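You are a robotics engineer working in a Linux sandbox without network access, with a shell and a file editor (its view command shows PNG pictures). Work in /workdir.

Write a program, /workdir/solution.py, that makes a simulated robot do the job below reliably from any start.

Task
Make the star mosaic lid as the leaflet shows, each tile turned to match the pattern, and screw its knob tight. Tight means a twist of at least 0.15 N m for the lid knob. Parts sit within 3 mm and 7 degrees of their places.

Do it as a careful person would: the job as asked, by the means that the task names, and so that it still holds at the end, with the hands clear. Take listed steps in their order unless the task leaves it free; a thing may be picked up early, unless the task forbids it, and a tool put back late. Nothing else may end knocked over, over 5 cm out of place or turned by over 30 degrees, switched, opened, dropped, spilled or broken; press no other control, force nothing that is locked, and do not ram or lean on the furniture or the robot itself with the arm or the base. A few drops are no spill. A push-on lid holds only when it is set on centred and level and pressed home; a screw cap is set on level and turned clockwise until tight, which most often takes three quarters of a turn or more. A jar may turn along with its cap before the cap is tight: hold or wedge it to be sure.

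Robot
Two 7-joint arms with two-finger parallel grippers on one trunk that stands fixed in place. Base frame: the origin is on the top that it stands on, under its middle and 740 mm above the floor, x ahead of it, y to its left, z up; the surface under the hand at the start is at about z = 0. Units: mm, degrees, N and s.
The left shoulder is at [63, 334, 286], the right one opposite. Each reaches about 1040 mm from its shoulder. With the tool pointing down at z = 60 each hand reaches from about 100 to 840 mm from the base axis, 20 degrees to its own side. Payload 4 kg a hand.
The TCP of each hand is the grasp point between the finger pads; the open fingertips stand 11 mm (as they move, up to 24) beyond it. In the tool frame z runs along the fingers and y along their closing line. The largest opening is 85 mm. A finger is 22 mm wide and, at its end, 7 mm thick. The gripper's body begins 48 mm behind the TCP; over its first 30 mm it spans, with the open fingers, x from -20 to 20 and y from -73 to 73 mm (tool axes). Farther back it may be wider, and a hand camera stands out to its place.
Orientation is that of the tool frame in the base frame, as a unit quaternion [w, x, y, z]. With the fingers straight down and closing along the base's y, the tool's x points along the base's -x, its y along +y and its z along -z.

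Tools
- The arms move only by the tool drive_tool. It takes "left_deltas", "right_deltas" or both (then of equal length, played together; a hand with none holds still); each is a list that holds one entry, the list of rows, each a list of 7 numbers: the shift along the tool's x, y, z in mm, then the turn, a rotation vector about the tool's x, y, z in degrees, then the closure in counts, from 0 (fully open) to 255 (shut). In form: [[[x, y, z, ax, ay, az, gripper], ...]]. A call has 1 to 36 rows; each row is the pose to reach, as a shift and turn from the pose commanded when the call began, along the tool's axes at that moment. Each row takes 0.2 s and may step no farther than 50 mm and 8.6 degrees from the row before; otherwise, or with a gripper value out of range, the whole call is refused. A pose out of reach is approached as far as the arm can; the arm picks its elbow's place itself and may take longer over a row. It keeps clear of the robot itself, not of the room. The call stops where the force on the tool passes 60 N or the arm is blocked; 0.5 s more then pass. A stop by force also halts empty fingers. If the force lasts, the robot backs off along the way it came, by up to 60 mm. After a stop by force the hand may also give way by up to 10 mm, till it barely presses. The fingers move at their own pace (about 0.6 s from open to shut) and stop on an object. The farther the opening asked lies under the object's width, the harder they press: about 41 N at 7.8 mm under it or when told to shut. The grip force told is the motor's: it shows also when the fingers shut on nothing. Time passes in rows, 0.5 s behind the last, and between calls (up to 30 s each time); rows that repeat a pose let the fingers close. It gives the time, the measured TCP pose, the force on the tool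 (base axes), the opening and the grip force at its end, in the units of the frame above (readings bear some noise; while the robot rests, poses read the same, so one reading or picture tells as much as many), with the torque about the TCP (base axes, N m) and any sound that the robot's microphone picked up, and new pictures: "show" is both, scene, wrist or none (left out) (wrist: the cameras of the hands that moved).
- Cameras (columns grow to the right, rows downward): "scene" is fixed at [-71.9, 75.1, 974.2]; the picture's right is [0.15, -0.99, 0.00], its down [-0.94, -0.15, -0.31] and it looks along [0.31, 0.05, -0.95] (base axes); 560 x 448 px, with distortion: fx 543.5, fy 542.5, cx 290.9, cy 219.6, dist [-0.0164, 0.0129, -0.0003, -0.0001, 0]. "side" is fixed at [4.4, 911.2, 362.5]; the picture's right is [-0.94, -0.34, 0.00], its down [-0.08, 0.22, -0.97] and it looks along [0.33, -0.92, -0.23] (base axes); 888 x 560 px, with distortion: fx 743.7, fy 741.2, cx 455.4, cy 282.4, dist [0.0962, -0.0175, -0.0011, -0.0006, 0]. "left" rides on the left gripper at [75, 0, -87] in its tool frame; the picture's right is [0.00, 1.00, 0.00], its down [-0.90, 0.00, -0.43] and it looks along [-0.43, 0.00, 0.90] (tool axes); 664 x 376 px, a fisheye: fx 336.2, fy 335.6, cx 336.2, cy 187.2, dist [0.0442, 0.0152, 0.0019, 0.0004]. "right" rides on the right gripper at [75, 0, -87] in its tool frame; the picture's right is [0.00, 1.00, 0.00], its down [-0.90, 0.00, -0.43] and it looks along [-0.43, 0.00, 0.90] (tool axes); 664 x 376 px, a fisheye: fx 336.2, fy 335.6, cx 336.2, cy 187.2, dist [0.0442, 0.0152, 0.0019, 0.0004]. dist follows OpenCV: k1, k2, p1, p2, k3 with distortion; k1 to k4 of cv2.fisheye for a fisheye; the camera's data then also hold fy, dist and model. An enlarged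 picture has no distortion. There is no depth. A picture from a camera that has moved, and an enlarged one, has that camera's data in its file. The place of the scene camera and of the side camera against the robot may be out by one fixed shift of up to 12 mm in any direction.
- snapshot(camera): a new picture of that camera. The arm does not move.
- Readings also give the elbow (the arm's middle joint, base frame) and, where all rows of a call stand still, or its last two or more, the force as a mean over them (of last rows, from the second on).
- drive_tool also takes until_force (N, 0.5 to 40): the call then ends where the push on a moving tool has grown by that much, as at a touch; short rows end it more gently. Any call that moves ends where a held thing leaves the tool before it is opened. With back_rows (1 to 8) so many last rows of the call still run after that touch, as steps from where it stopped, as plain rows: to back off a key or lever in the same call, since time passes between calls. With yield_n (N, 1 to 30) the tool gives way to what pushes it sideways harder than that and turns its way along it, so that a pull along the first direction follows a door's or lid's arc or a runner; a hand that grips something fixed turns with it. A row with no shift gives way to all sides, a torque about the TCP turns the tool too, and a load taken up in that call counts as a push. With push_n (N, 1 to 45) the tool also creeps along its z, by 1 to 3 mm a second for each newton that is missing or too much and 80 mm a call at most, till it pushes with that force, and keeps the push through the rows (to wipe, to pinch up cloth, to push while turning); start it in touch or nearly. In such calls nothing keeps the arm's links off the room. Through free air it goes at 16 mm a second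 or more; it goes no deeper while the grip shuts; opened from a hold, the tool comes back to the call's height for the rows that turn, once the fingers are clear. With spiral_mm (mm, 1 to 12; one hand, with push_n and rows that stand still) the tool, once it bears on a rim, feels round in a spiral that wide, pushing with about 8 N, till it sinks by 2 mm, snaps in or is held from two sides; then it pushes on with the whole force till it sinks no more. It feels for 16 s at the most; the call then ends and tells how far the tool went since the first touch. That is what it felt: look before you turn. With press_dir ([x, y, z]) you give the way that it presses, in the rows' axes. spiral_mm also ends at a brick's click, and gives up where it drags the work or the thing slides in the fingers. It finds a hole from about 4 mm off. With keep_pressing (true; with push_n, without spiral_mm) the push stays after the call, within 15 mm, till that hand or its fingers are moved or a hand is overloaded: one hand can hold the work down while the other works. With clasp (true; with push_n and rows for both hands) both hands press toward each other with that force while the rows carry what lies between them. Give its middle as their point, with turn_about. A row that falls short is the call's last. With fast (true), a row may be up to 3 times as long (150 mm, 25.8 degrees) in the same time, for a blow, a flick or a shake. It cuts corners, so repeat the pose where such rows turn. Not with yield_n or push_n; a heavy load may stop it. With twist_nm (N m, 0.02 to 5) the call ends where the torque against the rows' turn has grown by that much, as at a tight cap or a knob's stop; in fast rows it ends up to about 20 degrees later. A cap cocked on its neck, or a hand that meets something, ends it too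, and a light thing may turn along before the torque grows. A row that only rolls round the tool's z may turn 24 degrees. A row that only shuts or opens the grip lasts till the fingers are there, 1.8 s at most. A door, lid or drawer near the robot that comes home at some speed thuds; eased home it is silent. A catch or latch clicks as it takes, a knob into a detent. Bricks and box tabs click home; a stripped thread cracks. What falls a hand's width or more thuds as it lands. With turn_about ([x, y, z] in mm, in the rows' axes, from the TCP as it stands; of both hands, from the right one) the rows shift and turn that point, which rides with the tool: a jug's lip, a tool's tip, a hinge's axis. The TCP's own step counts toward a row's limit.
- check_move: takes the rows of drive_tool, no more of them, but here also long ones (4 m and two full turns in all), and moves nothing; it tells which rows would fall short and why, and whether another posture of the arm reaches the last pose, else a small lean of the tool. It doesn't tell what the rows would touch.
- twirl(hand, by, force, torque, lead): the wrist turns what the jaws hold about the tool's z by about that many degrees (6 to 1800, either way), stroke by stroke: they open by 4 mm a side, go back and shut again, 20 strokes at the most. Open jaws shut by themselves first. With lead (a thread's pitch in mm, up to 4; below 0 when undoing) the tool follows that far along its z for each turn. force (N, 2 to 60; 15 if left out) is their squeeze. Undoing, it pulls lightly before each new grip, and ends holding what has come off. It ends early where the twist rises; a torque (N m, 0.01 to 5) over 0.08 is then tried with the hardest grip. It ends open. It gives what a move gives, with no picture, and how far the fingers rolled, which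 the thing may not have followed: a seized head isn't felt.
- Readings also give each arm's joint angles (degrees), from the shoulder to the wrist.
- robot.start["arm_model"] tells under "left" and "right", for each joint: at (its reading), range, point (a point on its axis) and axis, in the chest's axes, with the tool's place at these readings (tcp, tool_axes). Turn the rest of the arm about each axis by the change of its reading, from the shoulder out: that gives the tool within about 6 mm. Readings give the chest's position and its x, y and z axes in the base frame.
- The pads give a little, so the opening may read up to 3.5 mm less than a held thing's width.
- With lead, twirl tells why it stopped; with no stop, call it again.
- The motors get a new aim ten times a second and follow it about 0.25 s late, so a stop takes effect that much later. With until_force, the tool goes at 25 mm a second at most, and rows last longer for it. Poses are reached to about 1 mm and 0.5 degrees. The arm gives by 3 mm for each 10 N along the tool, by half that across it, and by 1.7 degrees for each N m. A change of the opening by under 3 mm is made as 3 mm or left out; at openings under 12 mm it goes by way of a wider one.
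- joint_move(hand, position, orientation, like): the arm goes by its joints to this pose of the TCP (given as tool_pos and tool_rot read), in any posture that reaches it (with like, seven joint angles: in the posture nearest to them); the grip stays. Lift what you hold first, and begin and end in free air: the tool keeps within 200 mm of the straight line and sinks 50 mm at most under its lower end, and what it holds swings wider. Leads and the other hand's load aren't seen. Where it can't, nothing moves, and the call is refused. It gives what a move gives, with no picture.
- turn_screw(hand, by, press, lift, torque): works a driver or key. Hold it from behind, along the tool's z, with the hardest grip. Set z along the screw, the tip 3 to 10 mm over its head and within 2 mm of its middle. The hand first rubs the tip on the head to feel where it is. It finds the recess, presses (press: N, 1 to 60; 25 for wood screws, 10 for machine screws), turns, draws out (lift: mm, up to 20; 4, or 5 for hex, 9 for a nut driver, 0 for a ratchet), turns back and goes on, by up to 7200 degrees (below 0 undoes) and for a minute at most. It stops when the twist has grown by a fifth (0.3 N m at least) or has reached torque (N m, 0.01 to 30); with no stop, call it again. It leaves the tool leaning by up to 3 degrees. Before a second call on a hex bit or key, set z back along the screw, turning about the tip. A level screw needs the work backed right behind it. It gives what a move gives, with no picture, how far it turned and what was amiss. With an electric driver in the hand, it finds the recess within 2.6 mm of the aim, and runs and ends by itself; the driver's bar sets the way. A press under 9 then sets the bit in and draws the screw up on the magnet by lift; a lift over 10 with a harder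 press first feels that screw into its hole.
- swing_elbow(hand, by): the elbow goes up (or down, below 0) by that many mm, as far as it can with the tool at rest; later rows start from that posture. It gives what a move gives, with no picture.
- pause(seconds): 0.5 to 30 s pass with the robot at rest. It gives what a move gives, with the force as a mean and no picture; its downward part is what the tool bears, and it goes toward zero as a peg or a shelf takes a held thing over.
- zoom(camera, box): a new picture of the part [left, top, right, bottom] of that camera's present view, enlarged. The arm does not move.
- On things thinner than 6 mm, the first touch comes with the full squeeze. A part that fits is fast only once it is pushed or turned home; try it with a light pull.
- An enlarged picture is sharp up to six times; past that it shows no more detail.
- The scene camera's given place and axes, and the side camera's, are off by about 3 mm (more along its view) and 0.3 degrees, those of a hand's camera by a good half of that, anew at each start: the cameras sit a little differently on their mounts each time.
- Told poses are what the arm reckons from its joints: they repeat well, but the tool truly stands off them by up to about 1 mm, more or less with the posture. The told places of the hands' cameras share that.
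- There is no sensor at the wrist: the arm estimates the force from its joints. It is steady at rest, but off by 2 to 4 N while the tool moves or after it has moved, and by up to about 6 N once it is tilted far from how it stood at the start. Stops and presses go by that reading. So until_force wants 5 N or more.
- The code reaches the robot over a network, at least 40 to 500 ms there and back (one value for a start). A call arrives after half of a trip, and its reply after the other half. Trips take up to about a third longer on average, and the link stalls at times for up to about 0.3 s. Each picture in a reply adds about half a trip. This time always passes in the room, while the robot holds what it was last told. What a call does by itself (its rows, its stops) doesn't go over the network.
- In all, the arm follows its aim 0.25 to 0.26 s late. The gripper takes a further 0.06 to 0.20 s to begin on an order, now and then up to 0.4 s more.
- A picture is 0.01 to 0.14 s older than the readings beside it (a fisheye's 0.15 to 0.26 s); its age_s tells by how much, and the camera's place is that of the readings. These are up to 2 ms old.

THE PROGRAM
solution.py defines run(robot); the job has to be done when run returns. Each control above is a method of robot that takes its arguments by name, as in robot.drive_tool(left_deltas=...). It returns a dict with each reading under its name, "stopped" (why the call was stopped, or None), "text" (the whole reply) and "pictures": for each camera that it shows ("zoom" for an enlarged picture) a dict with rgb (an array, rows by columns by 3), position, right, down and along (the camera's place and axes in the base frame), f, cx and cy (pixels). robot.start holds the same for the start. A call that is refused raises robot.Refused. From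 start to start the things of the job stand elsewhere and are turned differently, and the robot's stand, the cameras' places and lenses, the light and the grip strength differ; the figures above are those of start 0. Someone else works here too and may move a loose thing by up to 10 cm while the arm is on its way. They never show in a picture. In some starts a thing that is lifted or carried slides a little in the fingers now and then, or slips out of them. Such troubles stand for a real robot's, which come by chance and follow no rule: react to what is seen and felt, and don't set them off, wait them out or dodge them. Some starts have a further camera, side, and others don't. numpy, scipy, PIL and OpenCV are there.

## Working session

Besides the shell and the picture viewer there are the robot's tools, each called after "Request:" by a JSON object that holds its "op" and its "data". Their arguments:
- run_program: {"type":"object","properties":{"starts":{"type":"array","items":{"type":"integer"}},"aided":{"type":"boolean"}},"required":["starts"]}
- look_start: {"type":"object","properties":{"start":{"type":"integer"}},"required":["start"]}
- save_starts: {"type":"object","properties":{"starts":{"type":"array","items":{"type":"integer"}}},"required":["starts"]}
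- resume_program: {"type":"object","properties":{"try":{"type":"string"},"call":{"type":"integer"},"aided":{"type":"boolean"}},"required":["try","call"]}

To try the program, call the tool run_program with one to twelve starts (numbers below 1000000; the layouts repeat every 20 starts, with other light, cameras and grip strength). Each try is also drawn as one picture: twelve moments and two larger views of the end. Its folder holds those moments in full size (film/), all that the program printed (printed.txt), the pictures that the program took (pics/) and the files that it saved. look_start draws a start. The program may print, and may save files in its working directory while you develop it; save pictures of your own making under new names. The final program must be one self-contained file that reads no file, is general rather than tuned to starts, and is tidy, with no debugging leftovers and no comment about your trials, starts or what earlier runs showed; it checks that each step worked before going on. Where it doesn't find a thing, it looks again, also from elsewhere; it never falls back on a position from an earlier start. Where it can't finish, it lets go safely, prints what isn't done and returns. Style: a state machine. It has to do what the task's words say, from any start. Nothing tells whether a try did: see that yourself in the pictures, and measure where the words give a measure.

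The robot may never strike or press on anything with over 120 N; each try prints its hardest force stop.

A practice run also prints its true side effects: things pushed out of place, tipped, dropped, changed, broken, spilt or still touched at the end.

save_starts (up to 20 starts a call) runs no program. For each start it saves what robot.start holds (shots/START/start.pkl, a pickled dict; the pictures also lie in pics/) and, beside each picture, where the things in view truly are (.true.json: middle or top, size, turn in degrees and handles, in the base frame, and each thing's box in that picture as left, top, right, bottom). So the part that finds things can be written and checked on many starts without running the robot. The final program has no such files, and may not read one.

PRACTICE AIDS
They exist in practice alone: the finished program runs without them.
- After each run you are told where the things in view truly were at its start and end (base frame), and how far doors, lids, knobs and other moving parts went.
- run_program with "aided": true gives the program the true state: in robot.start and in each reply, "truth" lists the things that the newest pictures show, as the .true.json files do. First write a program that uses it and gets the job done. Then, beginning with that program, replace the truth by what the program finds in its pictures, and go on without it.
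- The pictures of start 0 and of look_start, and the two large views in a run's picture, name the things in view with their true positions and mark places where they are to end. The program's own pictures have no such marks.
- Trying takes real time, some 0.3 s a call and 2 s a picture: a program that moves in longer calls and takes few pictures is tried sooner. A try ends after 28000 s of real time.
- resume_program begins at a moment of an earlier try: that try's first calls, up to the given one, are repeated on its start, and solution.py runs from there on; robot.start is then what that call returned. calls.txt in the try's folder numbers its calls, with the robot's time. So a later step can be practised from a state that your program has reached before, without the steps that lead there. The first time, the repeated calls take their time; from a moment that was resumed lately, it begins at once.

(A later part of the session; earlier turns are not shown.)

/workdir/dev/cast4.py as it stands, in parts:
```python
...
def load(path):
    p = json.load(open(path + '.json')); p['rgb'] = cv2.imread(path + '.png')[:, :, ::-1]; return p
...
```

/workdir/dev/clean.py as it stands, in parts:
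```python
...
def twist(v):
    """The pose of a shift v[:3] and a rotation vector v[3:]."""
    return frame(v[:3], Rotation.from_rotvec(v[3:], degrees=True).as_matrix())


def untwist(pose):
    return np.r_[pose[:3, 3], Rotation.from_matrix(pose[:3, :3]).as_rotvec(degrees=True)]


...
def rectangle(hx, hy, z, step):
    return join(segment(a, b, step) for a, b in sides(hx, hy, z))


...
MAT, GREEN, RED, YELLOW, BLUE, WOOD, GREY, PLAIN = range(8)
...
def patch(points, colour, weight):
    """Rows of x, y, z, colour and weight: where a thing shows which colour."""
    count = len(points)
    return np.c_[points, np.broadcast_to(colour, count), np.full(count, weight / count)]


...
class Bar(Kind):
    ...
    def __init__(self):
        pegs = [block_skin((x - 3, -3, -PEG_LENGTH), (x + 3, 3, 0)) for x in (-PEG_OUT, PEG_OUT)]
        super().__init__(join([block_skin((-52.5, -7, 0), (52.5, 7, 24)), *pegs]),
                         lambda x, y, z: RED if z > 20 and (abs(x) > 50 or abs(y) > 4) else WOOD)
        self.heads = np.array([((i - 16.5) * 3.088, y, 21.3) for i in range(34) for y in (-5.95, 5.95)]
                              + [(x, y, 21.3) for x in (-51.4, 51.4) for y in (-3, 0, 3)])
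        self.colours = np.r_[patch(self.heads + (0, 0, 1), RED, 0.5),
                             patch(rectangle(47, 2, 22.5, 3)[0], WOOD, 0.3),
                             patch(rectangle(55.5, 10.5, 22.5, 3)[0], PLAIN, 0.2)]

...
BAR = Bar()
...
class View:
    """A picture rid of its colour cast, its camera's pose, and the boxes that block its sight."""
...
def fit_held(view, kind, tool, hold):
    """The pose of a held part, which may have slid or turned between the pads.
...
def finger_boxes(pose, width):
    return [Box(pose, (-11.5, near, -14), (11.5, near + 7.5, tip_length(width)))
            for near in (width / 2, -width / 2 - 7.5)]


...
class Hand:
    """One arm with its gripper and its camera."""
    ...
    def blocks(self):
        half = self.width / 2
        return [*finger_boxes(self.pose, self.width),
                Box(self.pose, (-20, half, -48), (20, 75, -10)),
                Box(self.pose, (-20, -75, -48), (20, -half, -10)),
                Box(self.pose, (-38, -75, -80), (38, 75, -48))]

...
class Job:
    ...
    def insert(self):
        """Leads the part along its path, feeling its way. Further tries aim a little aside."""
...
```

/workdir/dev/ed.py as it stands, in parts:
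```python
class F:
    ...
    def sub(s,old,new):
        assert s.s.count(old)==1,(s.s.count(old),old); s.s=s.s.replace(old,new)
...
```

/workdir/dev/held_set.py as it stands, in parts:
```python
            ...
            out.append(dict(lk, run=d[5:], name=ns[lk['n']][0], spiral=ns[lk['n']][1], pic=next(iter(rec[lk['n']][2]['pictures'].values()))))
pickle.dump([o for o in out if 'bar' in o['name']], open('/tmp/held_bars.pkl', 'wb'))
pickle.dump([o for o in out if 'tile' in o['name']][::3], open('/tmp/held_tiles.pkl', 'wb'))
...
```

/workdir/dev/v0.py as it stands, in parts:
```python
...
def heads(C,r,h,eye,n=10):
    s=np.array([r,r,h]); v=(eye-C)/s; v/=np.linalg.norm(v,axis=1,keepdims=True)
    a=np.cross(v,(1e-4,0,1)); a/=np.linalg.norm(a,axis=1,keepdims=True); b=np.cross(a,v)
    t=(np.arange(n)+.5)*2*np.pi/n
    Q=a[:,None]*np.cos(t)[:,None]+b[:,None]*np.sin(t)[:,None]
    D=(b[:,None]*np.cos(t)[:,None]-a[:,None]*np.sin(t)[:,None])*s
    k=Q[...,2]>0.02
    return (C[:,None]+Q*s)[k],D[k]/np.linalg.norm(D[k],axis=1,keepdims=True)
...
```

```bash
cd /workdir && cat > dev/held2.py <<'E'
import sys, pickle, time
sys.path.insert(0, 'dev')
import clean
from clean import *
np.set_printoptions(precision=2, suppress=True, linewidth=200)
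D = pickle.load(open('/tmp/held_bars.pkl', 'rb'))
D = [d for d in D if 'held' not in d and d['hold'][2, 2] < -0.99 and abs(d['hold'][0, 3]) < 8]
D = D[::5] + [d for d in D if d['run'].endswith('1028') and d['n'] == 408]
variant = sys.argv[1]
if 'E' in variant:
    BAR.heads = np.r_[BAR.heads, np.repeat(BAR.heads[-6:], 3, 0)]
if 'C' in variant:
    BAR.colours = np.r_[patch(BAR.heads[:68] + (0, 0, 1), RED, 0.35), patch(BAR.heads[68:74] + (0, 0, 1), RED, 0.15), patch(rectangle(47, 2, 22.5, 3)[0], WOOD, 0.3), patch(rectangle(55.5, 10.5, 22.5, 3)[0], PLAIN, 0.2)]
R = []
for d in D:
    p = dict(d['pic']); p['rgb'] = cv2.imdecode(p['rgb'], 1)[:, :, ::-1].copy()
    tool, hold = d['pose'], d['hold']
    b = Hand.blocks(type('H', (), dict(pose=tool, width=d['width'])))
    v = View(p, d['cam'], d['cast'], finger_boxes(tool, d['width'] + 1) + (b[2:4] if 'B' in variant else b[2:]))
    r = []
    for off in ((0,) * 6, (3, 0, 0, 0, 0, 0), (-3, 0, 0, 0, 0, 0), (0, 0, 3, 0, 0, 0), (2, 0, 1, 0, 4, 0)):
        r.append(untwist(inv(tool @ hold) @ fit_held(v, BAR, tool, hold @ twist(off))))
    R.append(r)
R = np.array(R)
print(variant, len(R), 'x err>1.8:', (abs(R[..., 0]) > 1.8).sum(0), 'z err>2.2:', (abs(R[..., 2]) > 2.2).sum(0), 'pitch>2.5:', (abs(R[..., 4]) > 2.5).sum(0), 'rms x', np.sqrt((R[..., 0] ** 2).mean(0)), 'last', R[-1, :, 0])
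E
(python3 dev/held2.py 0; python3 dev/held2.py BE; python3 dev/held2.py BC) > /tmp/h1.txt 2>&1 & (python3 dev/held2.py B;  python3 dev/held2.py BEC; python3 dev/held2.py E) > /tmp/h2.txt 2>&1; wait; cat /tmp/h1.txt /tmp/h2.txt
```

```text
0 39 x err>1.8: [2 2 2 2 2] z err>2.2: [0 0 0 0 0] pitch>2.5: [0 0 0 1 0] rms x [0.94 0.94 1.52 0.82 1.83] last [4.34 1.5  1.48 2.5  0.1 ]
BE 39 x err>1.8: [0 0 0 0 1] z err>2.2: [2 0 0 1 0] pitch>2.5: [0 0 0 0 0] rms x [0.37 0.51 0.55 0.63 0.71] last [0.97 0.6  0.52 0.23 0.03]
BC 39 x err>1.8: [0 0 0 1 2] z err>2.2: [2 0 1 1 1] pitch>2.5: [1 1 0 0 1] rms x [0.5  0.5  0.53 0.7  0.85] last [ 1.33  0.31  1.11 -0.01  0.02]
B 39 x err>1.8: [0 1 0 2 5] z err>2.2: [2 1 1 1 2] pitch>2.5: [1 0 0 0 0] rms x [0.5  0.66 0.53 0.77 0.99] last [ 1.33  1.08  1.11 -0.01  1.2 ]
BEC 39 x err>1.8: [0 0 0 0 1] z err>2.2: [2 0 0 1 0] pitch>2.5: [0 0 0 0 0] rms x [0.37 0.49 0.55 0.63 0.65] last [0.97 0.6  0.52 0.23 0.03]
E 39 x err>1.8: [0 1 0 0 0] z err>2.2: [0 0 0 1 0] pitch>2.5: [0 0 0 0 0] rms x [0.25 0.83 0.64 0.59 0.72] last [0.   1.06 0.89 0.01 0.  ]
```

```bash
cd /workdir && sed -i 's/^D = D\[::5\] + /D = D[:] + /; s/for off in ((0,) \* 6, (3, 0, 0, 0, 0, 0), (-3, 0, 0, 0, 0, 0), (0, 0, 3, 0, 0, 0), (2, 0, 1, 0, 4, 0)):/for off in ((0,) * 6, (3, 0, 0, 0, 0, 0), (-3, 0, 2, 0, 3, 0)):/' dev/held2.py && (timeout 560 python3 dev/held2.py 0; ) > /tmp/h1.txt 2>&1 & cd /workdir; sleep 1; (timeout 280 python3 dev/held2.py E; timeout 280 python3 dev/held2.py BE) > /tmp/h2.txt 2>&1; wait; cat /tmp/h1.txt /tmp/h2.txt
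```

```text
0 190 x err>1.8: [5 7 4] z err>2.2: [2 2 0] pitch>2.5: [0 0 0] rms x [0.64 0.99 0.89] last [4.34 1.5  1.41]
E 190 x err>1.8: [0 2 2] z err>2.2: [1 1 1] pitch>2.5: [0 0 1] rms x [0.26 0.66 0.54] last [0.   1.06 0.39]
```

```bash
cd /workdir && PYTHONPATH=dev python3 - <<'E'
from ed import F
with F('src/b_parts.py') as f:
    f.sub('''        self.heads = np.array([((i - 16.5) * 3.088, y, 21.3) for i in range(34) for y in (-5.95, 5.95)]
                              + [(x, y, 21.3) for x in (-51.4, 51.4) for y in (-3, 0, 3)])
        self.colours = np.r_[patch(self.heads + (0, 0, 1), RED, 0.5),
''', '''        rows = [((i - 16.5) * 3.088, y, 21.3) for i in range(34) for y in (-5.95, 5.95)]
        ends = [(x, y, 21.3) for x in (-51.4, 51.4) for y in (-3, 0, 3)]
        self.heads = np.array(rows + 4 * ends)      # the rows repeat themselves, so the ends count more
        self.colours = np.r_[patch(np.array(rows + ends) + (0, 0, 1), RED, 0.5),
''')
E
./build.sh; awk 'length > 120 {print FILENAME": "FNR}' dev/clean.py; grep -n -i -E 'start [0-9]|trial|earlier run|debug|TODO[^ \[)]|open\(|pickle' dev/clean.py | grep -v 'self.todo' | head; cat src/a_geometry.py src/d_rescue.py
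```

```text
1641 dev/clean.py
"""Builds the star mosaic lid in the leaflet's order and screws its knob tight.

Poses are 4 x 4 matrices, lengths mm, angles degrees. The lid's frame has its
origin at the foot of the stud, x away from the robot, y to the left and z up.
A part's frame has its origin in the middle of its underside.
"""
from collections import Counter
from contextlib import suppress
from dataclasses import dataclass
from itertools import product

import cv2
import numpy as np
from numpy.linalg import inv, norm
from scipy.optimize import least_squares
from scipy.spatial.transform import Rotation


# ---------------------------------------------------------------- geometry

def frame(position=(0, 0, 0), axes=None):
    pose = np.eye(4)
    pose[:3, 3] = position
    if axes is not None:
        pose[:3, :3] = axes
    return pose


def twist(v):
    """The pose of a shift v[:3] and a rotation vector v[3:]."""
    return frame(v[:3], Rotation.from_rotvec(v[3:], degrees=True).as_matrix())


def untwist(pose):
    return np.r_[pose[:3, 3], Rotation.from_matrix(pose[:3, :3]).as_rotvec(degrees=True)]


def level(x, y, z, yaw=0.0):
    return twist((x, y, z, 0, 0, yaw))


def upright(x, y, z, yaw=0.0):
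    """A tool pose with the fingers down; at yaw 0 the camera is on the robot's side."""
    return level(x, y, z, yaw) @ np.diag([-1.0, 1.0, -1.0, 1.0])


def shifted(pose, by):
    return frame(by) @ pose


def carry(pose, points):
    return np.asarray(points, float) @ pose[:3, :3].T + pose[:3, 3]


def yaw_of(pose):
    return np.degrees(np.arctan2(-pose[0, 1], pose[1, 1]))


def wrap(angle, period=360.0):
    return (angle + period / 2) % period - period / 2


def circle(centre, radius, count, first=0.0, last=360.0):
    """Points on a level arc, and the tangents there."""
    a = np.radians(first + (np.arange(count) + 0.5) * (last - first) / count)
    out = np.c_[np.cos(a), np.sin(a), np.zeros(count)]
    return np.asarray(centre, float) + radius * out, np.cross((0, 0, 1), out)


def segment(start, end, step):
    """Points on a straight edge, and the tangents there."""
    start, along = np.asarray(start, float), np.subtract(end, start)
    count = int(norm(along) / step)
    share = (np.arange(count)[:, None] + 0.5) / count
    return start + share * along, np.tile(along / norm(along), (count, 1))


def sides(hx, hy, z):
    corners = [(hx, -hy, z), (hx, hy, z), (-hx, hy, z), (-hx, -hy, z)]
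    return list(zip(corners, corners[1:] + corners[:1]))


def rectangle(hx, hy, z, step):
    return join(segment(a, b, step) for a, b in sides(hx, hy, z))


def join(curves):
    return tuple(np.concatenate(column) for column in zip(*curves))


def block_skin(low, high, step=1.0):
    """Points on the faces of a block, and the normals there."""
    ticks = [np.linspace(a, b, 2 * max(round((b - a) / step), 1) + 1)[1::2] for a, b in zip(low, high)]
    faces = []
    for axis in range(3):
        for sign, corner in ((-1, low), (1, high)):
            points = np.stack(np.meshgrid(*ticks[:axis], corner[axis], *ticks[axis + 1:]), -1).reshape(-1, 3)
            faces.append((points, np.tile(sign * np.eye(3)[axis], (len(points), 1))))
    return join(faces)


def drilled(skin, holes, radius=3.4):
    solid = norm(skin[0][:, None, :2] - np.array(holes)[:, :2], axis=2).min(1) > radius
    return skin[0][solid], skin[1][solid]


def turned_skin(profile):
    """The skin of a turned body, whose profile of radii and heights runs upward."""
    rings = []
    for (r0, z0), (r1, z1) in zip(profile, profile[1:]):
        for (r, _, z), (dr, _, dz) in zip(*segment((r0, 0, z0), (r1, 0, z1), 1.0)):
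            out = circle((0, 0, 0), 1, int(2 * np.pi * r))[0]
            rings.append((r * out + (0, 0, z), dz * out - (0, 0, dr)))
    return join(rings)


@dataclass
class Box:
    pose: np.ndarray
    low: tuple
    high: tuple

    def corners(self):
        grid = np.meshgrid(*zip(self.low, self.high))
        return carry(self.pose, np.stack(grid, -1).reshape(-1, 3))

    def hides(self, eye, points):
        """Which of the points lie behind the box, seen from the eye."""
        start = carry(inv(self.pose), eye)
        ray = carry(inv(self.pose), points) - start + 1e-9
        a, b = (self.low - start) / ray, (self.high - start) / ray
        enter, leave = np.minimum(a, b).max(1), np.maximum(a, b).min(1)
        return (enter < leave) & (enter < 1)

    def distance(self, points):
        local = carry(inv(self.pose), points)
        return norm(np.maximum(0, np.maximum(self.low - local, local - self.high)), axis=-1)


# ---------------------------------------------------------------- grips on fallen parts

LEANS = np.arange(-30, 51, 5)       # the tool's tilts that keep it off the mat; above 0 the camera goes up
BAR_END = 49.0                      # where on a bar the fingers clear its peg


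def lean(angle):
    return twist((0, 0, 0, 0, angle, 0))


def uprightness(kind, pose):
    return abs(pose[2, 2]) if kind is COLLAR else pose[2, 2]


def best_lean(kind, hold):
    """The tool's tilt at which the held part is best set down, and how near to
    upright the part then is. A bar is laid flat."""
    poses = [upright(0, 0, 0) @ lean(angle) @ hold for angle in LEANS]
    merits = [-abs(pose[2, 0]) if kind is BAR else uprightness(kind, pose) for pose in poses]
    best = np.argmax(merits)
    return LEANS[best], merits[best]


def is_held_upright(hold):
    """Whether a bar that is held so can be put in its place."""
    return hold[2, 2] < -0.96 and abs(hold[0, 3]) < 20


def is_held_by_end(hold):
    """Whether a bar that is held so can be handed over."""
    return abs(hold[1, 2]) > 0.96 and abs(hold[0, 0]) > 0.96 and hold[0, 3] < 6 - BAR_END


def squeeze(kind, hold):
    """The width that the fingers meet on a part that lies so between them, and
    the smaller of the two areas that they press on."""
    x, y, z = carry(hold, kind.skin).T
    near = (abs(x) < 13.5) & (z < tip_length(kind.width))
    if not near.any():
        return 0.0, 0
    padded = y[near & (abs(x) < 11)]
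    return np.ptp(y[near]), min((padded > y[near].max() - 0.7).sum(), (padded < y[near].min() + 0.7).sum())


def grip_frames(kind, part):
    """Ways to point the tool at the middle of a part, from about above."""
    if kind is BAR:
        lines = [(0, 1, 0), (0, -1, 0), (0, 0, 1), (0, 0, -1)]
    else:
        lines = circle((0, 0, 0), 1, 4 if kind.symmetry else 24, -45, 315)[0]
    for line in lines:
        y = part[:3, :3] @ line
        other = part[:3, 0 if kind is BAR else 2]
        z = min((other, -other, np.cross(y, other), np.cross(other, y)), key=lambda axis: axis[2])
        for angle in (0, -15, 15, -30, 30):
            pose = frame(kind.middle(part), np.column_stack([np.cross(y, z), y, z])) @ lean(angle)
            if pose[2, 2] < -0.75:
                yield pose


def plan_rescue(kind, part, scene):
    """The grips that are free on a part that lies any way up, the most useful
    first, as (tool pose, width, opening)."""
    options, skins = [], {}
    for centred in grip_frames(kind, part):
        offsets = (0, -16, 16, BAR_END) if kind is BAR else (0, -6, 6, -12, 12) if kind.symmetry else (0, -5, 5)
        for along, depth in product(offsets, np.arange(-14, 9, 1.5)):
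            pick = centred @ level(along, 0, depth - tip_length(kind.width))
            hold = inv(pick) @ part
            width, area = squeeze(kind, hold)
            width = round(width)
            if area < 25 or width > max(kind.width, kind.height) + 1:
                continue
            if kind is BAR:
                use = 3 * is_held_upright(hold) + 2 * is_held_by_end(hold) - abs(hold[2, 0])
            else:
                use = 1.5 * best_lean(kind, hold)[1] - abs(along) / 40
            for room, margin, safety in ((14, 3, 0.8), (12, 1, 0.4), (7, 0, 0)):
                if (width, room) not in skins:
                    skins[width, room] = gripper_skin(width, width + room)
                way = np.r_[skins[width, room], skins[width, room] - (0, 0, 15)]
                if scene.clearance(carry(pick, way), margin).min() > 1.2:
                    merit = use + safety + min(area, 160) / 130 - pick[2, 2] * 1.5
                    options.append((merit, pick, width, width + room))
                    break
    return [option[1:] for option in sorted(options, key=lambda option: -option[0])]


def plan_escape(kind, part, scene):
    """A level shift through free room after which a hemmed-in part can be gripped."""
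    skin = carry(part, kind.skin[:600])
    sunk = min(scene.clearance(skin, -2).min(), 0)
    ways = circle((0, 0, 0), 1, 8, -22.5, 337.5)[0]
    for distance in (10, 20, 35, 50):
        ways = [way for way in ways if not scene.mat.distance(skin + distance * way).any()
                and all(scene.clearance(skin + d * way, -2).min() > sunk - 2 for d in range(0, distance + 1, 5))]
        for way in ways:
            if plan_rescue(kind, shifted(part, distance * way), scene):
                return distance * way
    return None
```

Request:
{"op": "run_program", "data": {"starts": [600,601,602,603,604,605,606,607,608,609,610,611]}}

```text
start 600: the program ran to its end; ended at 1183 s after 530 calls; force stops 0; side effects: none; picture: runs/051_start600/film.png
truly, at the start (base frame, mm): frame bar middle [217.0, 330.0, 44.0], turned -90.0 degrees; frame bar middle [275.0, 330.0, 44.0], turned -90.0 degrees; frame bar middle [333.0, 330.0, 44.0], turned -90.0 degrees; frame bar middle [391.0, 330.0, 44.0], turned -90.0 degrees; centre tile middle [282.0, -68.0, 34.0], turned -90.0 degrees; point tile middle [212.0, 0.0, 34.0], turned 0.0 degrees; point tile middle [212.0, -136.0, 34.0], turned -90.0 degrees; point tile middle [282.0, -136.0, 34.0], turned 180.0 degrees; point tile middle [352.0, -68.0, 34.0], turned -90.0 degrees; corner tile middle [212.0, -68.0, 34.0], turned 90.0 degrees; corner tile middle [282.0, 0.0, 34.0], turned 0.0 degrees; corner tile middle [352.0, 0.0, 34.0], turned -90.0 degrees; corner tile middle [352.0, -136.0, 34.0], turned 0.0 degrees; wooden collar middle [407.0, 160.0, 32.0], turned -90.0 degrees; lid knob middle [407.0, 90.0, 36.0], turned -90.0 degrees; mosaic lid leaflet middle [583.0, 215.0, 133.0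], turned -89.0 degrees
truly, at the end (base frame, mm): frame bar middle [219.0, 117.0, 47.0], turned -89.0 degrees; frame bar middle [280.0, 73.0, 47.0], turned 1.0 degrees; frame bar middle [264.0, 178.0, 47.0], turned 1.0 degrees; frame bar middle [324.0, 133.0, 47.0], turned -89.0 degrees; centre tile middle [272.0, 125.0, 46.0], turned -90.0 degrees; point tile middle [302.0, 126.0, 46.0], turned -89.0 degrees; point tile middle [242.0, 125.0, 46.0], turned 91.0 degrees; point tile middle [271.0, 155.0, 46.0], turned 1.0 degrees; point tile middle [272.0, 95.0, 46.0], turned -179.0 degrees; corner tile middle [242.0, 95.0, 46.0], turned -179.0 degrees; corner tile middle [301.0, 156.0, 46.0], turned 1.0 degrees; corner tile middle [241.0, 155.0, 46.0], turned 91.0 degrees; corner tile middle [303.0, 95.0, 46.0], turned -89.0 degrees; wooden collar middle [272.0, 125.0, 58.0], turned -89.0 degrees; lid knob middle [272.0, 125.0, 72.0], turned -109.0 degrees; white tray middle [177.0, -685.0, 15.0], turned -90.0 degrees
calls 530 real 1262 {}

start 601: the program ran to its end; ended at 1255 s after 582 calls; force stops 0; side effects: none; picture: runs/051_start601/film.png
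truly, at the start (base frame, mm): frame bar middle [217.0, 230.0, 44.0], turned -90.0 degrees; frame bar middle [275.0, 230.0, 44.0], turned -90.0 degrees; frame bar middle [333.0, 230.0, 44.0], turned -90.0 degrees; frame bar middle [391.0, 230.0, 44.0], turned -90.0 degrees; centre tile middle [282.0, -168.0, 34.0], turned -90.0 degrees; point tile middle [212.0, -100.0, 34.0], turned 0.0 degrees; point tile middle [212.0, -236.0, 34.0], turned -90.0 degrees; point tile middle [282.0, -236.0, 34.0], turned 180.0 degrees; point tile middle [352.0, -168.0, 34.0], turned -90.0 degrees; corner tile middle [212.0, -168.0, 34.0], turned 90.0 degrees; corner tile middle [282.0, -100.0, 34.0], turned 0.0 degrees; corner tile middle [352.0, -100.0, 34.0], turned -90.0 degrees; corner tile middle [352.0, -236.0, 34.0], turned 0.0 degrees; wooden collar middle [407.0, 60.0, 32.0], turned -90.0 degrees; lid knob middle [407.0, -10.0, 36.0], turned -90.0 degrees; lid blank middle [272.0, 25.0, 50.0], turned -90.0 degrees
truly, at the end (base frame, mm): frame bar middle [219.0, 17.0, 47.0], turned 91.0 degrees; frame bar middle [280.0, -28.0, 47.0], turned -179.0 degrees; frame bar middle [324.0, 32.0, 47.0], turned -89.0 degrees; frame bar middle [264.0, 78.0, 47.0], turned 1.0 degrees; centre tile middle [272.0, 25.0, 46.0], turned -89.0 degrees; point tile middle [271.0, 55.0, 46.0], turned 1.0 degrees; point tile middle [241.0, 25.0, 46.0], turned 91.0 degrees; point tile middle [272.0, -5.0, 46.0], turned -179.0 degrees; point tile middle [302.0, 25.0, 46.0], turned -89.0 degrees; corner tile middle [242.0, -5.0, 46.0], turned -179.0 degrees; corner tile middle [302.0, 56.0, 46.0], turned 1.0 degrees; corner tile middle [241.0, 55.0, 46.0], turned 91.0 degrees; corner tile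 middle [302.0, -5.0, 46.0], turned -89.0 degrees; wooden collar middle [272.0, 25.0, 58.0], turned -90.0 degrees; lid knob middle [272.0, 25.0, 72.0], turned -99.0 degrees; white tray middle [177.0, -785.0, 15.0], turned -90.0 degrees
calls 582 real 1437 {}

start 602: the program ran to its end; ended at 1083 s after 508 calls; force stops 0; side effects: none; picture: runs/051_start602/film.png
truly, at the start (base frame, mm): frame bar middle [217.0, 180.0, 44.0], turned -90.0 degrees; frame bar middle [275.0, 180.0, 44.0], turned -90.0 degrees; frame bar middle [333.0, 180.0, 44.0], turned -90.0 degrees; frame bar middle [391.0, 180.0, 44.0], turned -90.0 degrees; centre tile middle [282.0, -218.0, 34.0], turned -90.0 degrees; point tile middle [212.0, -150.0, 34.0], turned 0.0 degrees; point tile middle [212.0, -286.0, 34.0], turned -90.0 degrees; point tile middle [282.0, -286.0, 34.0], turned -180.0 degrees; point tile middle [352.0, -218.0, 34.0], turned -90.0 degrees; corner tile middle [212.0, -218.0, 34.0], turned 90.0 degrees; corner tile middle [282.0, -150.0, 34.0], turned 0.0 degrees; corner tile middle [352.0, -150.0, 34.0], turned -90.0 degrees; corner tile middle [352.0, -286.0, 34.0], turned 0.0 degrees; wooden collar middle [407.0, 10.0, 32.0], turned -90.0 degrees; lid knob middle [407.0, -60.0, 36.0], turned -90.0 degrees; mosaic lid leaflet middle [594.0, -11.0, 133.0], turned -88.0 degrees
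truly, at the end (base frame, mm): frame bar middle [220.0, -33.0, 47.0], turned -89.0 degrees; frame bar middle [325.0, -17.0, 47.0], turned -89.0 degrees; frame bar middle [280.0, -77.0, 47.0], turned 1.0 degrees; frame bar middle [265.0, 28.0, 47.0], turned 1.0 degrees; centre tile middle [272.0, -25.0, 46.0], turned -90.0 degrees; point tile middle [242.0, -25.0, 46.0], turned 91.0 degrees; point tile middle [272.0, 6.0, 46.0], turned 1.0 degrees; point tile middle [303.0, -24.0, 46.0], turned -89.0 degrees; point tile middle [273.0, -55.0, 46.0], turned -180.0 degrees; corner tile middle [243.0, -55.0, 46.0], turned -179.0 degrees; corner tile middle [302.0, 6.0, 46.0], turned 1.0 degrees; corner tile middle [303.0, -54.0, 46.0], turned -89.0 degrees; corner tile middle [242.0, 5.0, 46.0], turned 91.0 degrees; wooden collar middle [272.0, -25.0, 58.0], turned -89.0 degrees; lid knob middle [272.0, -25.0, 72.0], turned -104.0 degrees
calls 508 real 1196 {}

start 603: the program ran to its end; ended at 1149 s after 616 calls; force stops 0; side effects: none; picture: runs/051_start603/film.png
truly, at the start (base frame, mm): frame bar middle [217.0, 230.0, 44.0], turned -90.0 degrees; frame bar middle [275.0, 230.0, 44.0], turned -90.0 degrees; frame bar middle [333.0, 230.0, 44.0], turned -90.0 degrees; frame bar middle [391.0, 230.0, 44.0], turned -90.0 degrees; centre tile middle [282.0, -168.0, 34.0], turned -90.0 degrees; point tile middle [212.0, -100.0, 34.0], turned 0.0 degrees; point tile middle [212.0, -236.0, 34.0], turned -90.0 degrees; point tile middle [282.0, -236.0, 34.0], turned -180.0 degrees; point tile middle [352.0, -168.0, 34.0], turned -90.0 degrees; corner tile middle [212.0, -168.0, 34.0], turned 90.0 degrees; corner tile middle [282.0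, -100.0, 34.0], turned 0.0 degrees; corner tile middle [352.0, -100.0, 34.0], turned -90.0 degrees; corner tile middle [352.0, -236.0, 34.0], turned 0.0 degrees; wooden collar middle [407.0, 60.0, 32.0], turned -90.0 degrees; lid knob middle [407.0, -10.0, 36.0], turned -90.0 degrees; mosaic lid leaflet middle [592.0, 4.0, 133.0], turned -90.0 degrees
truly, at the end (base frame, mm): frame bar middle [220.0, 17.0, 47.0], turned -89.0 degrees; frame bar middle [280.0, -28.0, 47.0], turned 1.0 degrees; frame bar middle [325.0, 33.0, 47.0], turned -89.0 degrees; frame bar middle [264.0, 78.0, 47.0], turned 1.0 degrees; centre tile middle [272.0, 25.0, 46.0], turned -90.0 degrees; point tile middle [303.0, 25.0, 46.0], turned -89.0 degrees; point tile middle [242.0, 25.0, 46.0], turned 91.0 degrees; point tile middle [272.0, -5.0, 46.0], turned -179.0 degrees; point tile middle [272.0, 55.0, 46.0], turned 1.0 degrees; corner tile middle [242.0, -6.0, 46.0], turned -179.0 degrees; corner tile middle [302.0, 56.0, 46.0], turned 1.0 degrees; corner tile middle [241.0, 55.0, 46.0], turned 91.0 degrees; corner tile middle [303.0, -5.0, 46.0], turned -89.0 degrees; wooden collar middle [273.0, 25.0, 58.0], turned -89.0 degrees; lid knob middle [272.0, 25.0, 72.0], turned -107.0 degrees; white tray middle [177.0, -785.0, 15.0], turned -90.0 degrees
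calls 616 real 1260 {}

start 604: the program ran to its end; ended at 1099 s after 520 calls; force stops 0; side effects: none; picture: runs/051_start604/film.png
truly, at the start (base frame, mm): frame bar middle [267.0, 230.0, 44.0], turned -90.0 degrees; frame bar middle [325.0, 230.0, 44.0], turned -90.0 degrees; frame bar middle [383.0, 230.0, 44.0], turned -90.0 degrees; frame bar middle [441.0, 230.0, 44.0], turned -90.0 degrees; centre tile middle [332.0, -168.0, 34.0], turned -90.0 degrees; point tile middle [262.0, -100.0, 34.0], turned 0.0 degrees; point tile middle [262.0, -236.0, 34.0], turned -90.0 degrees; point tile middle [332.0, -236.0, 34.0], turned -180.0 degrees; point tile middle [402.0, -168.0, 34.0], turned -90.0 degrees; corner tile middle [262.0, -168.0, 34.0], turned 90.0 degrees; corner tile middle [332.0, -100.0, 34.0], turned 0.0 degrees; corner tile middle [402.0, -100.0, 34.0], turned -90.0 degrees; corner tile middle [402.0, -236.0, 34.0], turned 0.0 degrees; wooden collar middle [457.0, 60.0, 32.0], turned -90.0 degrees; lid knob middle [457.0, -10.0, 36.0], turned -90.0 degrees; mosaic lid leaflet middle [644.0, 31.0, 133.0], turned -89.0 degrees
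truly, at the end (base frame, mm): frame bar middle [269.0, 17.0, 47.0], turned -89.0 degrees; frame bar middle [314.0, 78.0, 47.0], turned -179.0 degrees; frame bar middle [330.0, -27.0, 47.0], turned 1.0 degrees; frame bar middle [374.0, 33.0, 47.0], turned -89.0 degrees; centre tile middle [321.0, 25.0, 46.0], turned -89.0 degrees; point tile middle [291.0, 25.0, 46.0], turned 91.0 degrees; point tile middle [322.0, -5.0, 46.0], turned -179.0 degrees; point tile middle [321.0, 55.0, 46.0], turned 1.0 degrees; point tile middle [352.0, 26.0, 46.0], turned -89.0 degrees; corner tile middle [352.0, -4.0, 46.0], turned -89.0 degrees; corner tile middle [351.0, 56.0, 46.0], turned 1.0 degrees; corner tile middle [291.0, 55.0, 46.0], turned 91.0 degrees; corner tile middle [292.0, -5.0, 46.0], turned -179.0 degrees; wooden collar middle [322.0, 25.0, 58.0], turned -91.0 degrees; lid knob middle [322.0, 25.0, 72.0], turned -104.0 degrees; white tray middle [227.0, -785.0, 15.0], turned -90.0 degrees
calls 520 real 1197 {}

start 605: the program ran to its end; ended at 995 s after 519 calls; force stops 0; side effects: none; picture: runs/051_start605/film.png
truly, at the start (base frame, mm): frame bar middle [267.0, 230.0, 44.0], turned -90.0 degrees; frame bar middle [325.0, 230.0, 44.0], turned -90.0 degrees; frame bar middle [383.0, 230.0, 44.0], turned -90.0 degrees; frame bar middle [441.0, 230.0, 44.0], turned -90.0 degrees; centre tile middle [332.0, -168.0, 34.0], turned -90.0 degrees; point tile middle [262.0, -100.0, 34.0], turned 0.0 degrees; point tile middle [262.0, -236.0, 34.0], turned -90.0 degrees; point tile middle [332.0, -236.0, 34.0], turned -180.0 degrees; point tile middle [402.0, -168.0, 34.0], turned -90.0 degrees; corner tile middle [262.0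, -168.0, 34.0], turned 90.0 degrees; corner tile middle [332.0, -100.0, 34.0], turned 0.0 degrees; corner tile middle [402.0, -100.0, 34.0], turned -90.0 degrees; corner tile middle [402.0, -236.0, 34.0], turned 0.0 degrees; wooden collar middle [457.0, 60.0, 32.0], turned -90.0 degrees; lid knob middle [457.0, -10.0, 36.0], turned -90.0 degrees; mosaic lid leaflet middle [646.0, 27.0, 133.0], turned -90.0 degrees
truly, at the end (base frame, mm): frame bar middle [269.0, 17.0, 47.0], turned -89.0 degrees; frame bar middle [314.0, 78.0, 47.0], turned 1.0 degrees; frame bar middle [330.0, -27.0, 47.0], turned 1.0 degrees; frame bar middle [374.0, 33.0, 47.0], turned -89.0 degrees; centre tile middle [322.0, 26.0, 46.0], turned -90.0 degrees; point tile middle [291.0, 25.0, 46.0], turned 91.0 degrees; point tile middle [322.0, -4.0, 46.0], turned -179.0 degrees; point tile middle [321.0, 56.0, 46.0], turned 1.0 degrees; point tile middle [352.0, 26.0, 46.0], turned -89.0 degrees; corner tile middle [353.0, -4.0, 46.0], turned -89.0 degrees; corner tile middle [351.0, 56.0, 46.0], turned 1.0 degrees; corner tile middle [292.0, -5.0, 46.0], turned -179.0 degrees; corner tile middle [291.0, 55.0, 46.0], turned 91.0 degrees; wooden collar middle [322.0, 26.0, 58.0], turned -89.0 degrees; lid knob middle [322.0, 25.0, 72.0], turned -109.0 degrees; white tray middle [227.0, -785.0, 15.0], turned -90.0 degrees
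calls 519 real 1156 {}

start 606: the program ran to its end; ended at 1061 s after 531 calls; force stops 0; side effects: none; picture: runs/051_start606/film.png
truly, at the start (base frame, mm): frame bar middle [217.0, 230.0, 44.0], turned -90.0 degrees; frame bar middle [275.0, 230.0, 44.0], turned -90.0 degrees; frame bar middle [333.0, 230.0, 44.0], turned -90.0 degrees; frame bar middle [391.0, 230.0, 44.0], turned -90.0 degrees; centre tile middle [282.0, -168.0, 34.0], turned -90.0 degrees; point tile middle [212.0, -100.0, 34.0], turned 0.0 degrees; point tile middle [212.0, -236.0, 34.0], turned -90.0 degrees; point tile middle [282.0, -236.0, 34.0], turned -180.0 degrees; point tile middle [352.0, -168.0, 34.0], turned -90.0 degrees; corner tile middle [212.0, -168.0, 34.0], turned 90.0 degrees; corner tile middle [282.0, -100.0, 34.0], turned 0.0 degrees; corner tile middle [352.0, -100.0, 34.0], turned -90.0 degrees; corner tile middle [352.0, -236.0, 34.0], turned 0.0 degrees; wooden collar middle [407.0, 60.0, 32.0], turned -90.0 degrees; lid knob middle [407.0, -10.0, 36.0], turned -90.0 degrees; lid blank middle [272.0, 25.0, 50.0], turned -90.0 degrees
truly, at the end (base frame, mm): frame bar middle [220.0, 18.0, 47.0], turned -89.0 degrees; frame bar middle [280.0, -27.0, 47.0], turned 1.0 degrees; frame bar middle [265.0, 78.0, 47.0], turned 1.0 degrees; frame bar middle [325.0, 33.0, 47.0], turned -89.0 degrees; centre tile middle [272.0, 25.0, 46.0], turned -90.0 degrees; point tile middle [272.0, -5.0, 46.0], turned 180.0 degrees; point tile middle [242.0, 25.0, 46.0], turned 90.0 degrees; point tile middle [272.0, 56.0, 46.0], turned 1.0 degrees; point tile middle [303.0, 25.0, 46.0], turned -90.0 degrees; corner tile middle [242.0,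 -5.0, 46.0], turned -180.0 degrees; corner tile middle [302.0, 56.0, 46.0], turned 1.0 degrees; corner tile middle [303.0, -5.0, 46.0], turned -90.0 degrees; corner tile middle [242.0, 55.0, 46.0], turned 90.0 degrees; wooden collar middle [272.0, 26.0, 58.0], turned -90.0 degrees; lid knob middle [272.0, 25.0, 72.0], turned -106.0 degrees; white tray middle [177.0, -785.0, 15.0], turned -90.0 degrees
calls 531 real 1167 {}

start 607: the program ran to its end; ended at 1167 s after 596 calls; force stops 0; side effects: none; picture: runs/051_start607/film.png
truly, at the start (base frame, mm): frame bar middle [217.0, 230.0, 44.0], turned -90.0 degrees; frame bar middle [275.0, 230.0, 44.0], turned -90.0 degrees; frame bar middle [333.0, 230.0, 44.0], turned -90.0 degrees; frame bar middle [391.0, 230.0, 44.0], turned -90.0 degrees; centre tile middle [282.0, -168.0, 34.0], turned -90.0 degrees; point tile middle [212.0, -100.0, 34.0], turned 0.0 degrees; point tile middle [212.0, -236.0, 34.0], turned -90.0 degrees; point tile middle [282.0, -236.0, 34.0], turned 180.0 degrees; point tile middle [352.0, -168.0, 34.0], turned -90.0 degrees; corner tile middle [212.0, -168.0, 34.0], turned 90.0 degrees; corner tile middle [282.0, -100.0, 34.0], turned 0.0 degrees; corner tile middle [352.0, -100.0, 34.0], turned -90.0 degrees; corner tile middle [352.0, -236.0, 34.0], turned 0.0 degrees; wooden collar middle [407.0, 60.0, 32.0], turned -90.0 degrees; lid knob middle [407.0, -10.0, 36.0], turned -90.0 degrees; mosaic lid leaflet middle [583.0, 25.0, 133.0], turned -89.0 degrees
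truly, at the end (base frame, mm): frame bar middle [220.0, 17.0, 47.0], turned -90.0 degrees; frame bar middle [264.0, 77.0, 47.0], turned -180.0 degrees; frame bar middle [324.0, 33.0, 47.0], turned -89.0 degrees; frame bar middle [280.0, -28.0, 47.0], turned -179.0 degrees; centre tile middle [272.0, 25.0, 46.0], turned -90.0 degrees; point tile middle [242.0, 24.0, 46.0], turned 91.0 degrees; point tile middle [302.0, 25.0, 46.0], turned -89.0 degrees; point tile middle [273.0, -6.0, 46.0], turned -179.0 degrees; point tile middle [272.0, 55.0, 46.0], turned 0.0 degrees; corner tile middle [241.0, 55.0, 46.0], turned 90.0 degrees; corner tile middle [302.0, 55.0, 46.0], turned 1.0 degrees; corner tile middle [303.0, -5.0, 46.0], turned -89.0 degrees; corner tile middle [243.0, -6.0, 46.0], turned -179.0 degrees; wooden collar middle [272.0, 25.0, 58.0], turned -90.0 degrees; lid knob middle [272.0, 25.0, 72.0], turned -106.0 degrees; white tray middle [177.0, -785.0, 15.0], turned -90.0 degrees
calls 596 real 1266 {}

start 608: the program ran to its end; ended at 1000 s after 520 calls; force stops 0; side effects: none; picture: runs/051_start608/film.png
truly, at the start (base frame, mm): frame bar middle [217.0, 230.0, 44.0], turned -90.0 degrees; frame bar middle [275.0, 230.0, 44.0], turned -90.0 degrees; frame bar middle [333.0, 230.0, 44.0], turned -90.0 degrees; frame bar middle [391.0, 230.0, 44.0], turned -90.0 degrees; centre tile middle [282.0, -168.0, 34.0], turned -90.0 degrees; point tile middle [212.0, -100.0, 34.0], turned 0.0 degrees; point tile middle [212.0, -236.0, 34.0], turned -90.0 degrees; point tile middle [282.0, -236.0, 34.0], turned -180.0 degrees; point tile middle [352.0, -168.0, 34.0], turned -90.0 degrees; corner tile middle [212.0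, -168.0, 34.0], turned 90.0 degrees; corner tile middle [282.0, -100.0, 34.0], turned 0.0 degrees; corner tile middle [352.0, -100.0, 34.0], turned -90.0 degrees; corner tile middle [352.0, -236.0, 34.0], turned 0.0 degrees; wooden collar middle [407.0, 60.0, 32.0], turned -90.0 degrees; lid knob middle [407.0, -10.0, 36.0], turned -90.0 degrees; mosaic lid leaflet middle [591.0, 14.0, 133.0], turned -92.0 degrees
truly, at the end (base frame, mm): frame bar middle [219.0, 17.0, 47.0], turned 91.0 degrees; frame bar middle [280.0, -28.0, 47.0], turned 1.0 degrees; frame bar middle [264.0, 78.0, 47.0], turned 1.0 degrees; frame bar middle [325.0, 33.0, 47.0], turned -89.0 degrees; centre tile middle [272.0, 26.0, 46.0], turned -90.0 degrees; point tile middle [242.0, 25.0, 46.0], turned 90.0 degrees; point tile middle [273.0, -5.0, 46.0], turned -179.0 degrees; point tile middle [272.0, 56.0, 46.0], turned 1.0 degrees; point tile middle [303.0, 26.0, 46.0], turned -89.0 degrees; corner tile middle [243.0, -5.0, 46.0], turned -179.0 degrees; corner tile middle [303.0, -4.0, 46.0], turned -89.0 degrees; corner tile middle [302.0, 56.0, 46.0], turned 1.0 degrees; corner tile middle [241.0, 55.0, 46.0], turned 90.0 degrees; wooden collar middle [272.0, 26.0, 58.0], turned -89.0 degrees; lid knob middle [272.0, 25.0, 72.0], turned -103.0 degrees; white tray middle [177.0, -785.0, 15.0], turned -90.0 degrees
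calls 520 real 1171 {}

start 609: the program ran to its end; ended at 1213 s after 537 calls; force stops 0; side effects: none; picture: runs/051_start609/film.png
truly, at the start (base frame, mm): frame bar middle [217.0, 180.0, 44.0], turned -90.0 degrees; frame bar middle [275.0, 180.0, 44.0], turned -90.0 degrees; frame bar middle [333.0, 180.0, 44.0], turned -90.0 degrees; frame bar middle [391.0, 180.0, 44.0], turned -90.0 degrees; centre tile middle [282.0, -218.0, 34.0], turned -90.0 degrees; point tile middle [212.0, -150.0, 34.0], turned 0.0 degrees; point tile middle [212.0, -286.0, 34.0], turned -90.0 degrees; point tile middle [282.0, -286.0, 34.0], turned -180.0 degrees; point tile middle [352.0, -218.0, 34.0], turned -90.0 degrees; corner tile middle [212.0, -218.0, 34.0], turned 90.0 degrees; corner tile middle [282.0, -150.0, 34.0], turned 0.0 degrees; corner tile middle [352.0, -150.0, 34.0], turned -90.0 degrees; corner tile middle [352.0, -286.0, 34.0], turned 0.0 degrees; wooden collar middle [407.0, 10.0, 32.0], turned -90.0 degrees; lid knob middle [407.0, -60.0, 36.0], turned -90.0 degrees; mosaic lid leaflet middle [585.0, -39.0, 133.0], turned -91.0 degrees
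truly, at the end (base frame, mm): frame bar middle [220.0, -32.0, 47.0], turned -90.0 degrees; frame bar middle [280.0, -78.0, 47.0], turned 0.0 degrees; frame bar middle [266.0, 27.0, 47.0], turned 0.0 degrees; frame bar middle [325.0, -18.0, 47.0], turned -90.0 degrees; centre tile middle [272.0, -25.0, 46.0], turned -90.0 degrees; point tile middle [242.0, -25.0, 46.0], turned 90.0 degrees; point tile middle [303.0, -25.0, 46.0], turned -90.0 degrees; point tile middle [273.0, -56.0, 46.0], turned 179.0 degrees; point tile middle [273.0, 5.0, 46.0], turned 0.0 degrees; corner tile middle [243.0, -55.0, 46.0], turned 180.0 degrees; corner tile middle [243.0, 5.0, 46.0], turned 90.0 degrees; corner tile middle [303.0, 5.0, 46.0], turned 0.0 degrees; corner tile middle [303.0, -55.0, 46.0], turned -90.0 degrees; wooden collar middle [272.0, -25.0, 58.0], turned -92.0 degrees; lid knob middle [272.0, -25.0, 72.0], turned -105.0 degrees
calls 537 real 1335 {}

start 610: the program ran to its end; ended at 1175 s after 581 calls; force stops 0; side effects: none; picture: runs/051_start610/film.png
truly, at the start (base frame, mm): frame bar middle [217.0, 280.0, 44.0], turned -90.0 degrees; frame bar middle [275.0, 280.0, 44.0], turned -90.0 degrees; frame bar middle [333.0, 280.0, 44.0], turned -90.0 degrees; frame bar middle [391.0, 280.0, 44.0], turned -90.0 degrees; centre tile middle [282.0, -118.0, 34.0], turned -90.0 degrees; point tile middle [212.0, -50.0, 34.0], turned 0.0 degrees; point tile middle [212.0, -186.0, 34.0], turned -90.0 degrees; point tile middle [282.0, -186.0, 34.0], turned 180.0 degrees; point tile middle [352.0, -118.0, 34.0], turned -90.0 degrees; corner tile middle [212.0, -118.0, 34.0], turned 90.0 degrees; corner tile middle [282.0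, -50.0, 34.0], turned 0.0 degrees; corner tile middle [352.0, -50.0, 34.0], turned -90.0 degrees; corner tile middle [352.0, -186.0, 34.0], turned 0.0 degrees; wooden collar middle [407.0, 110.0, 32.0], turned -90.0 degrees; lid knob middle [407.0, 40.0, 36.0], turned -90.0 degrees; mosaic lid leaflet middle [600.0, 131.0, 133.0], turned -90.0 degrees
truly, at the end (base frame, mm): frame bar middle [219.0, 68.0, 47.0], turned -90.0 degrees; frame bar middle [324.0, 83.0, 47.0], turned -90.0 degrees; frame bar middle [279.0, 22.0, 47.0], turned -180.0 degrees; frame bar middle [264.0, 128.0, 47.0], turned 0.0 degrees; centre tile middle [272.0, 74.0, 46.0], turned -90.0 degrees; point tile middle [271.0, 44.0, 46.0], turned -180.0 degrees; point tile middle [241.0, 75.0, 46.0], turned 90.0 degrees; point tile middle [272.0, 106.0, 46.0], turned 0.0 degrees; point tile middle [302.0, 75.0, 46.0], turned -89.0 degrees; corner tile middle [241.0, 45.0, 46.0], turned -180.0 degrees; corner tile middle [302.0, 105.0, 46.0], turned 0.0 degrees; corner tile middle [303.0, 45.0, 46.0], turned -90.0 degrees; corner tile middle [241.0, 106.0, 46.0], turned 90.0 degrees; wooden collar middle [272.0, 75.0, 58.0], turned -91.0 degrees; lid knob middle [272.0, 75.0, 72.0], turned -105.0 degrees; white tray middle [177.0, -735.0, 15.0], turned -90.0 degrees
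calls 581 real 1419 {}

start 611: the program ran to its end; ended at 1093 s after 545 calls; force stops 0; side effects: none; picture: runs/051_start611/film.png
truly, at the start (base frame, mm): frame bar middle [217.0, 230.0, 44.0], turned -90.0 degrees; frame bar middle [275.0, 230.0, 44.0], turned -90.0 degrees; frame bar middle [333.0, 230.0, 44.0], turned -90.0 degrees; frame bar middle [391.0, 230.0, 44.0], turned -90.0 degrees; centre tile middle [282.0, -168.0, 34.0], turned -90.0 degrees; point tile middle [212.0, -100.0, 34.0], turned 0.0 degrees; point tile middle [212.0, -236.0, 34.0], turned -90.0 degrees; point tile middle [282.0, -236.0, 34.0], turned 180.0 degrees; point tile middle [352.0, -168.0, 34.0], turned -90.0 degrees; corner tile middle [212.0, -168.0, 34.0], turned 90.0 degrees; corner tile middle [282.0, -100.0, 34.0], turned 0.0 degrees; corner tile middle [352.0, -100.0, 34.0], turned -90.0 degrees; corner tile middle [352.0, -236.0, 34.0], turned 0.0 degrees; wooden collar middle [407.0, 60.0, 32.0], turned -90.0 degrees; lid knob middle [407.0, -10.0, 36.0], turned -90.0 degrees; mosaic lid leaflet middle [592.0, 49.0, 133.0], turned -93.0 degrees
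truly, at the end (base frame, mm): frame bar middle [220.0, 17.0, 47.0], turned -89.0 degrees; frame bar middle [280.0, -28.0, 47.0], turned -179.0 degrees; frame bar middle [325.0, 33.0, 47.0], turned -89.0 degrees; frame bar middle [265.0, 78.0, 47.0], turned -179.0 degrees; centre tile middle [273.0, 25.0, 46.0], turned -90.0 degrees; point tile middle [273.0, -5.0, 46.0], turned -179.0 degrees; point tile middle [243.0, 25.0, 46.0], turned 91.0 degrees; point tile middle [272.0, 55.0, 46.0], turned 1.0 degrees; point tile middle [303.0, 25.0, 46.0], turned -89.0 degrees; corner tile middle [243.0, -6.0, 46.0], turned -179.0 degrees; corner tile middle [302.0, 56.0, 46.0], turned 1.0 degrees; corner tile middle [242.0, 55.0, 46.0], turned 91.0 degrees; corner tile middle [303.0, -5.0, 46.0], turned -89.0 degrees; wooden collar middle [273.0, 25.0, 58.0], turned -90.0 degrees; lid knob middle [272.0, 25.0, 72.0], turned -106.0 degrees; white tray middle [177.0, -785.0, 15.0], turned -90.0 degrees
calls 545 real 1264 {}
```

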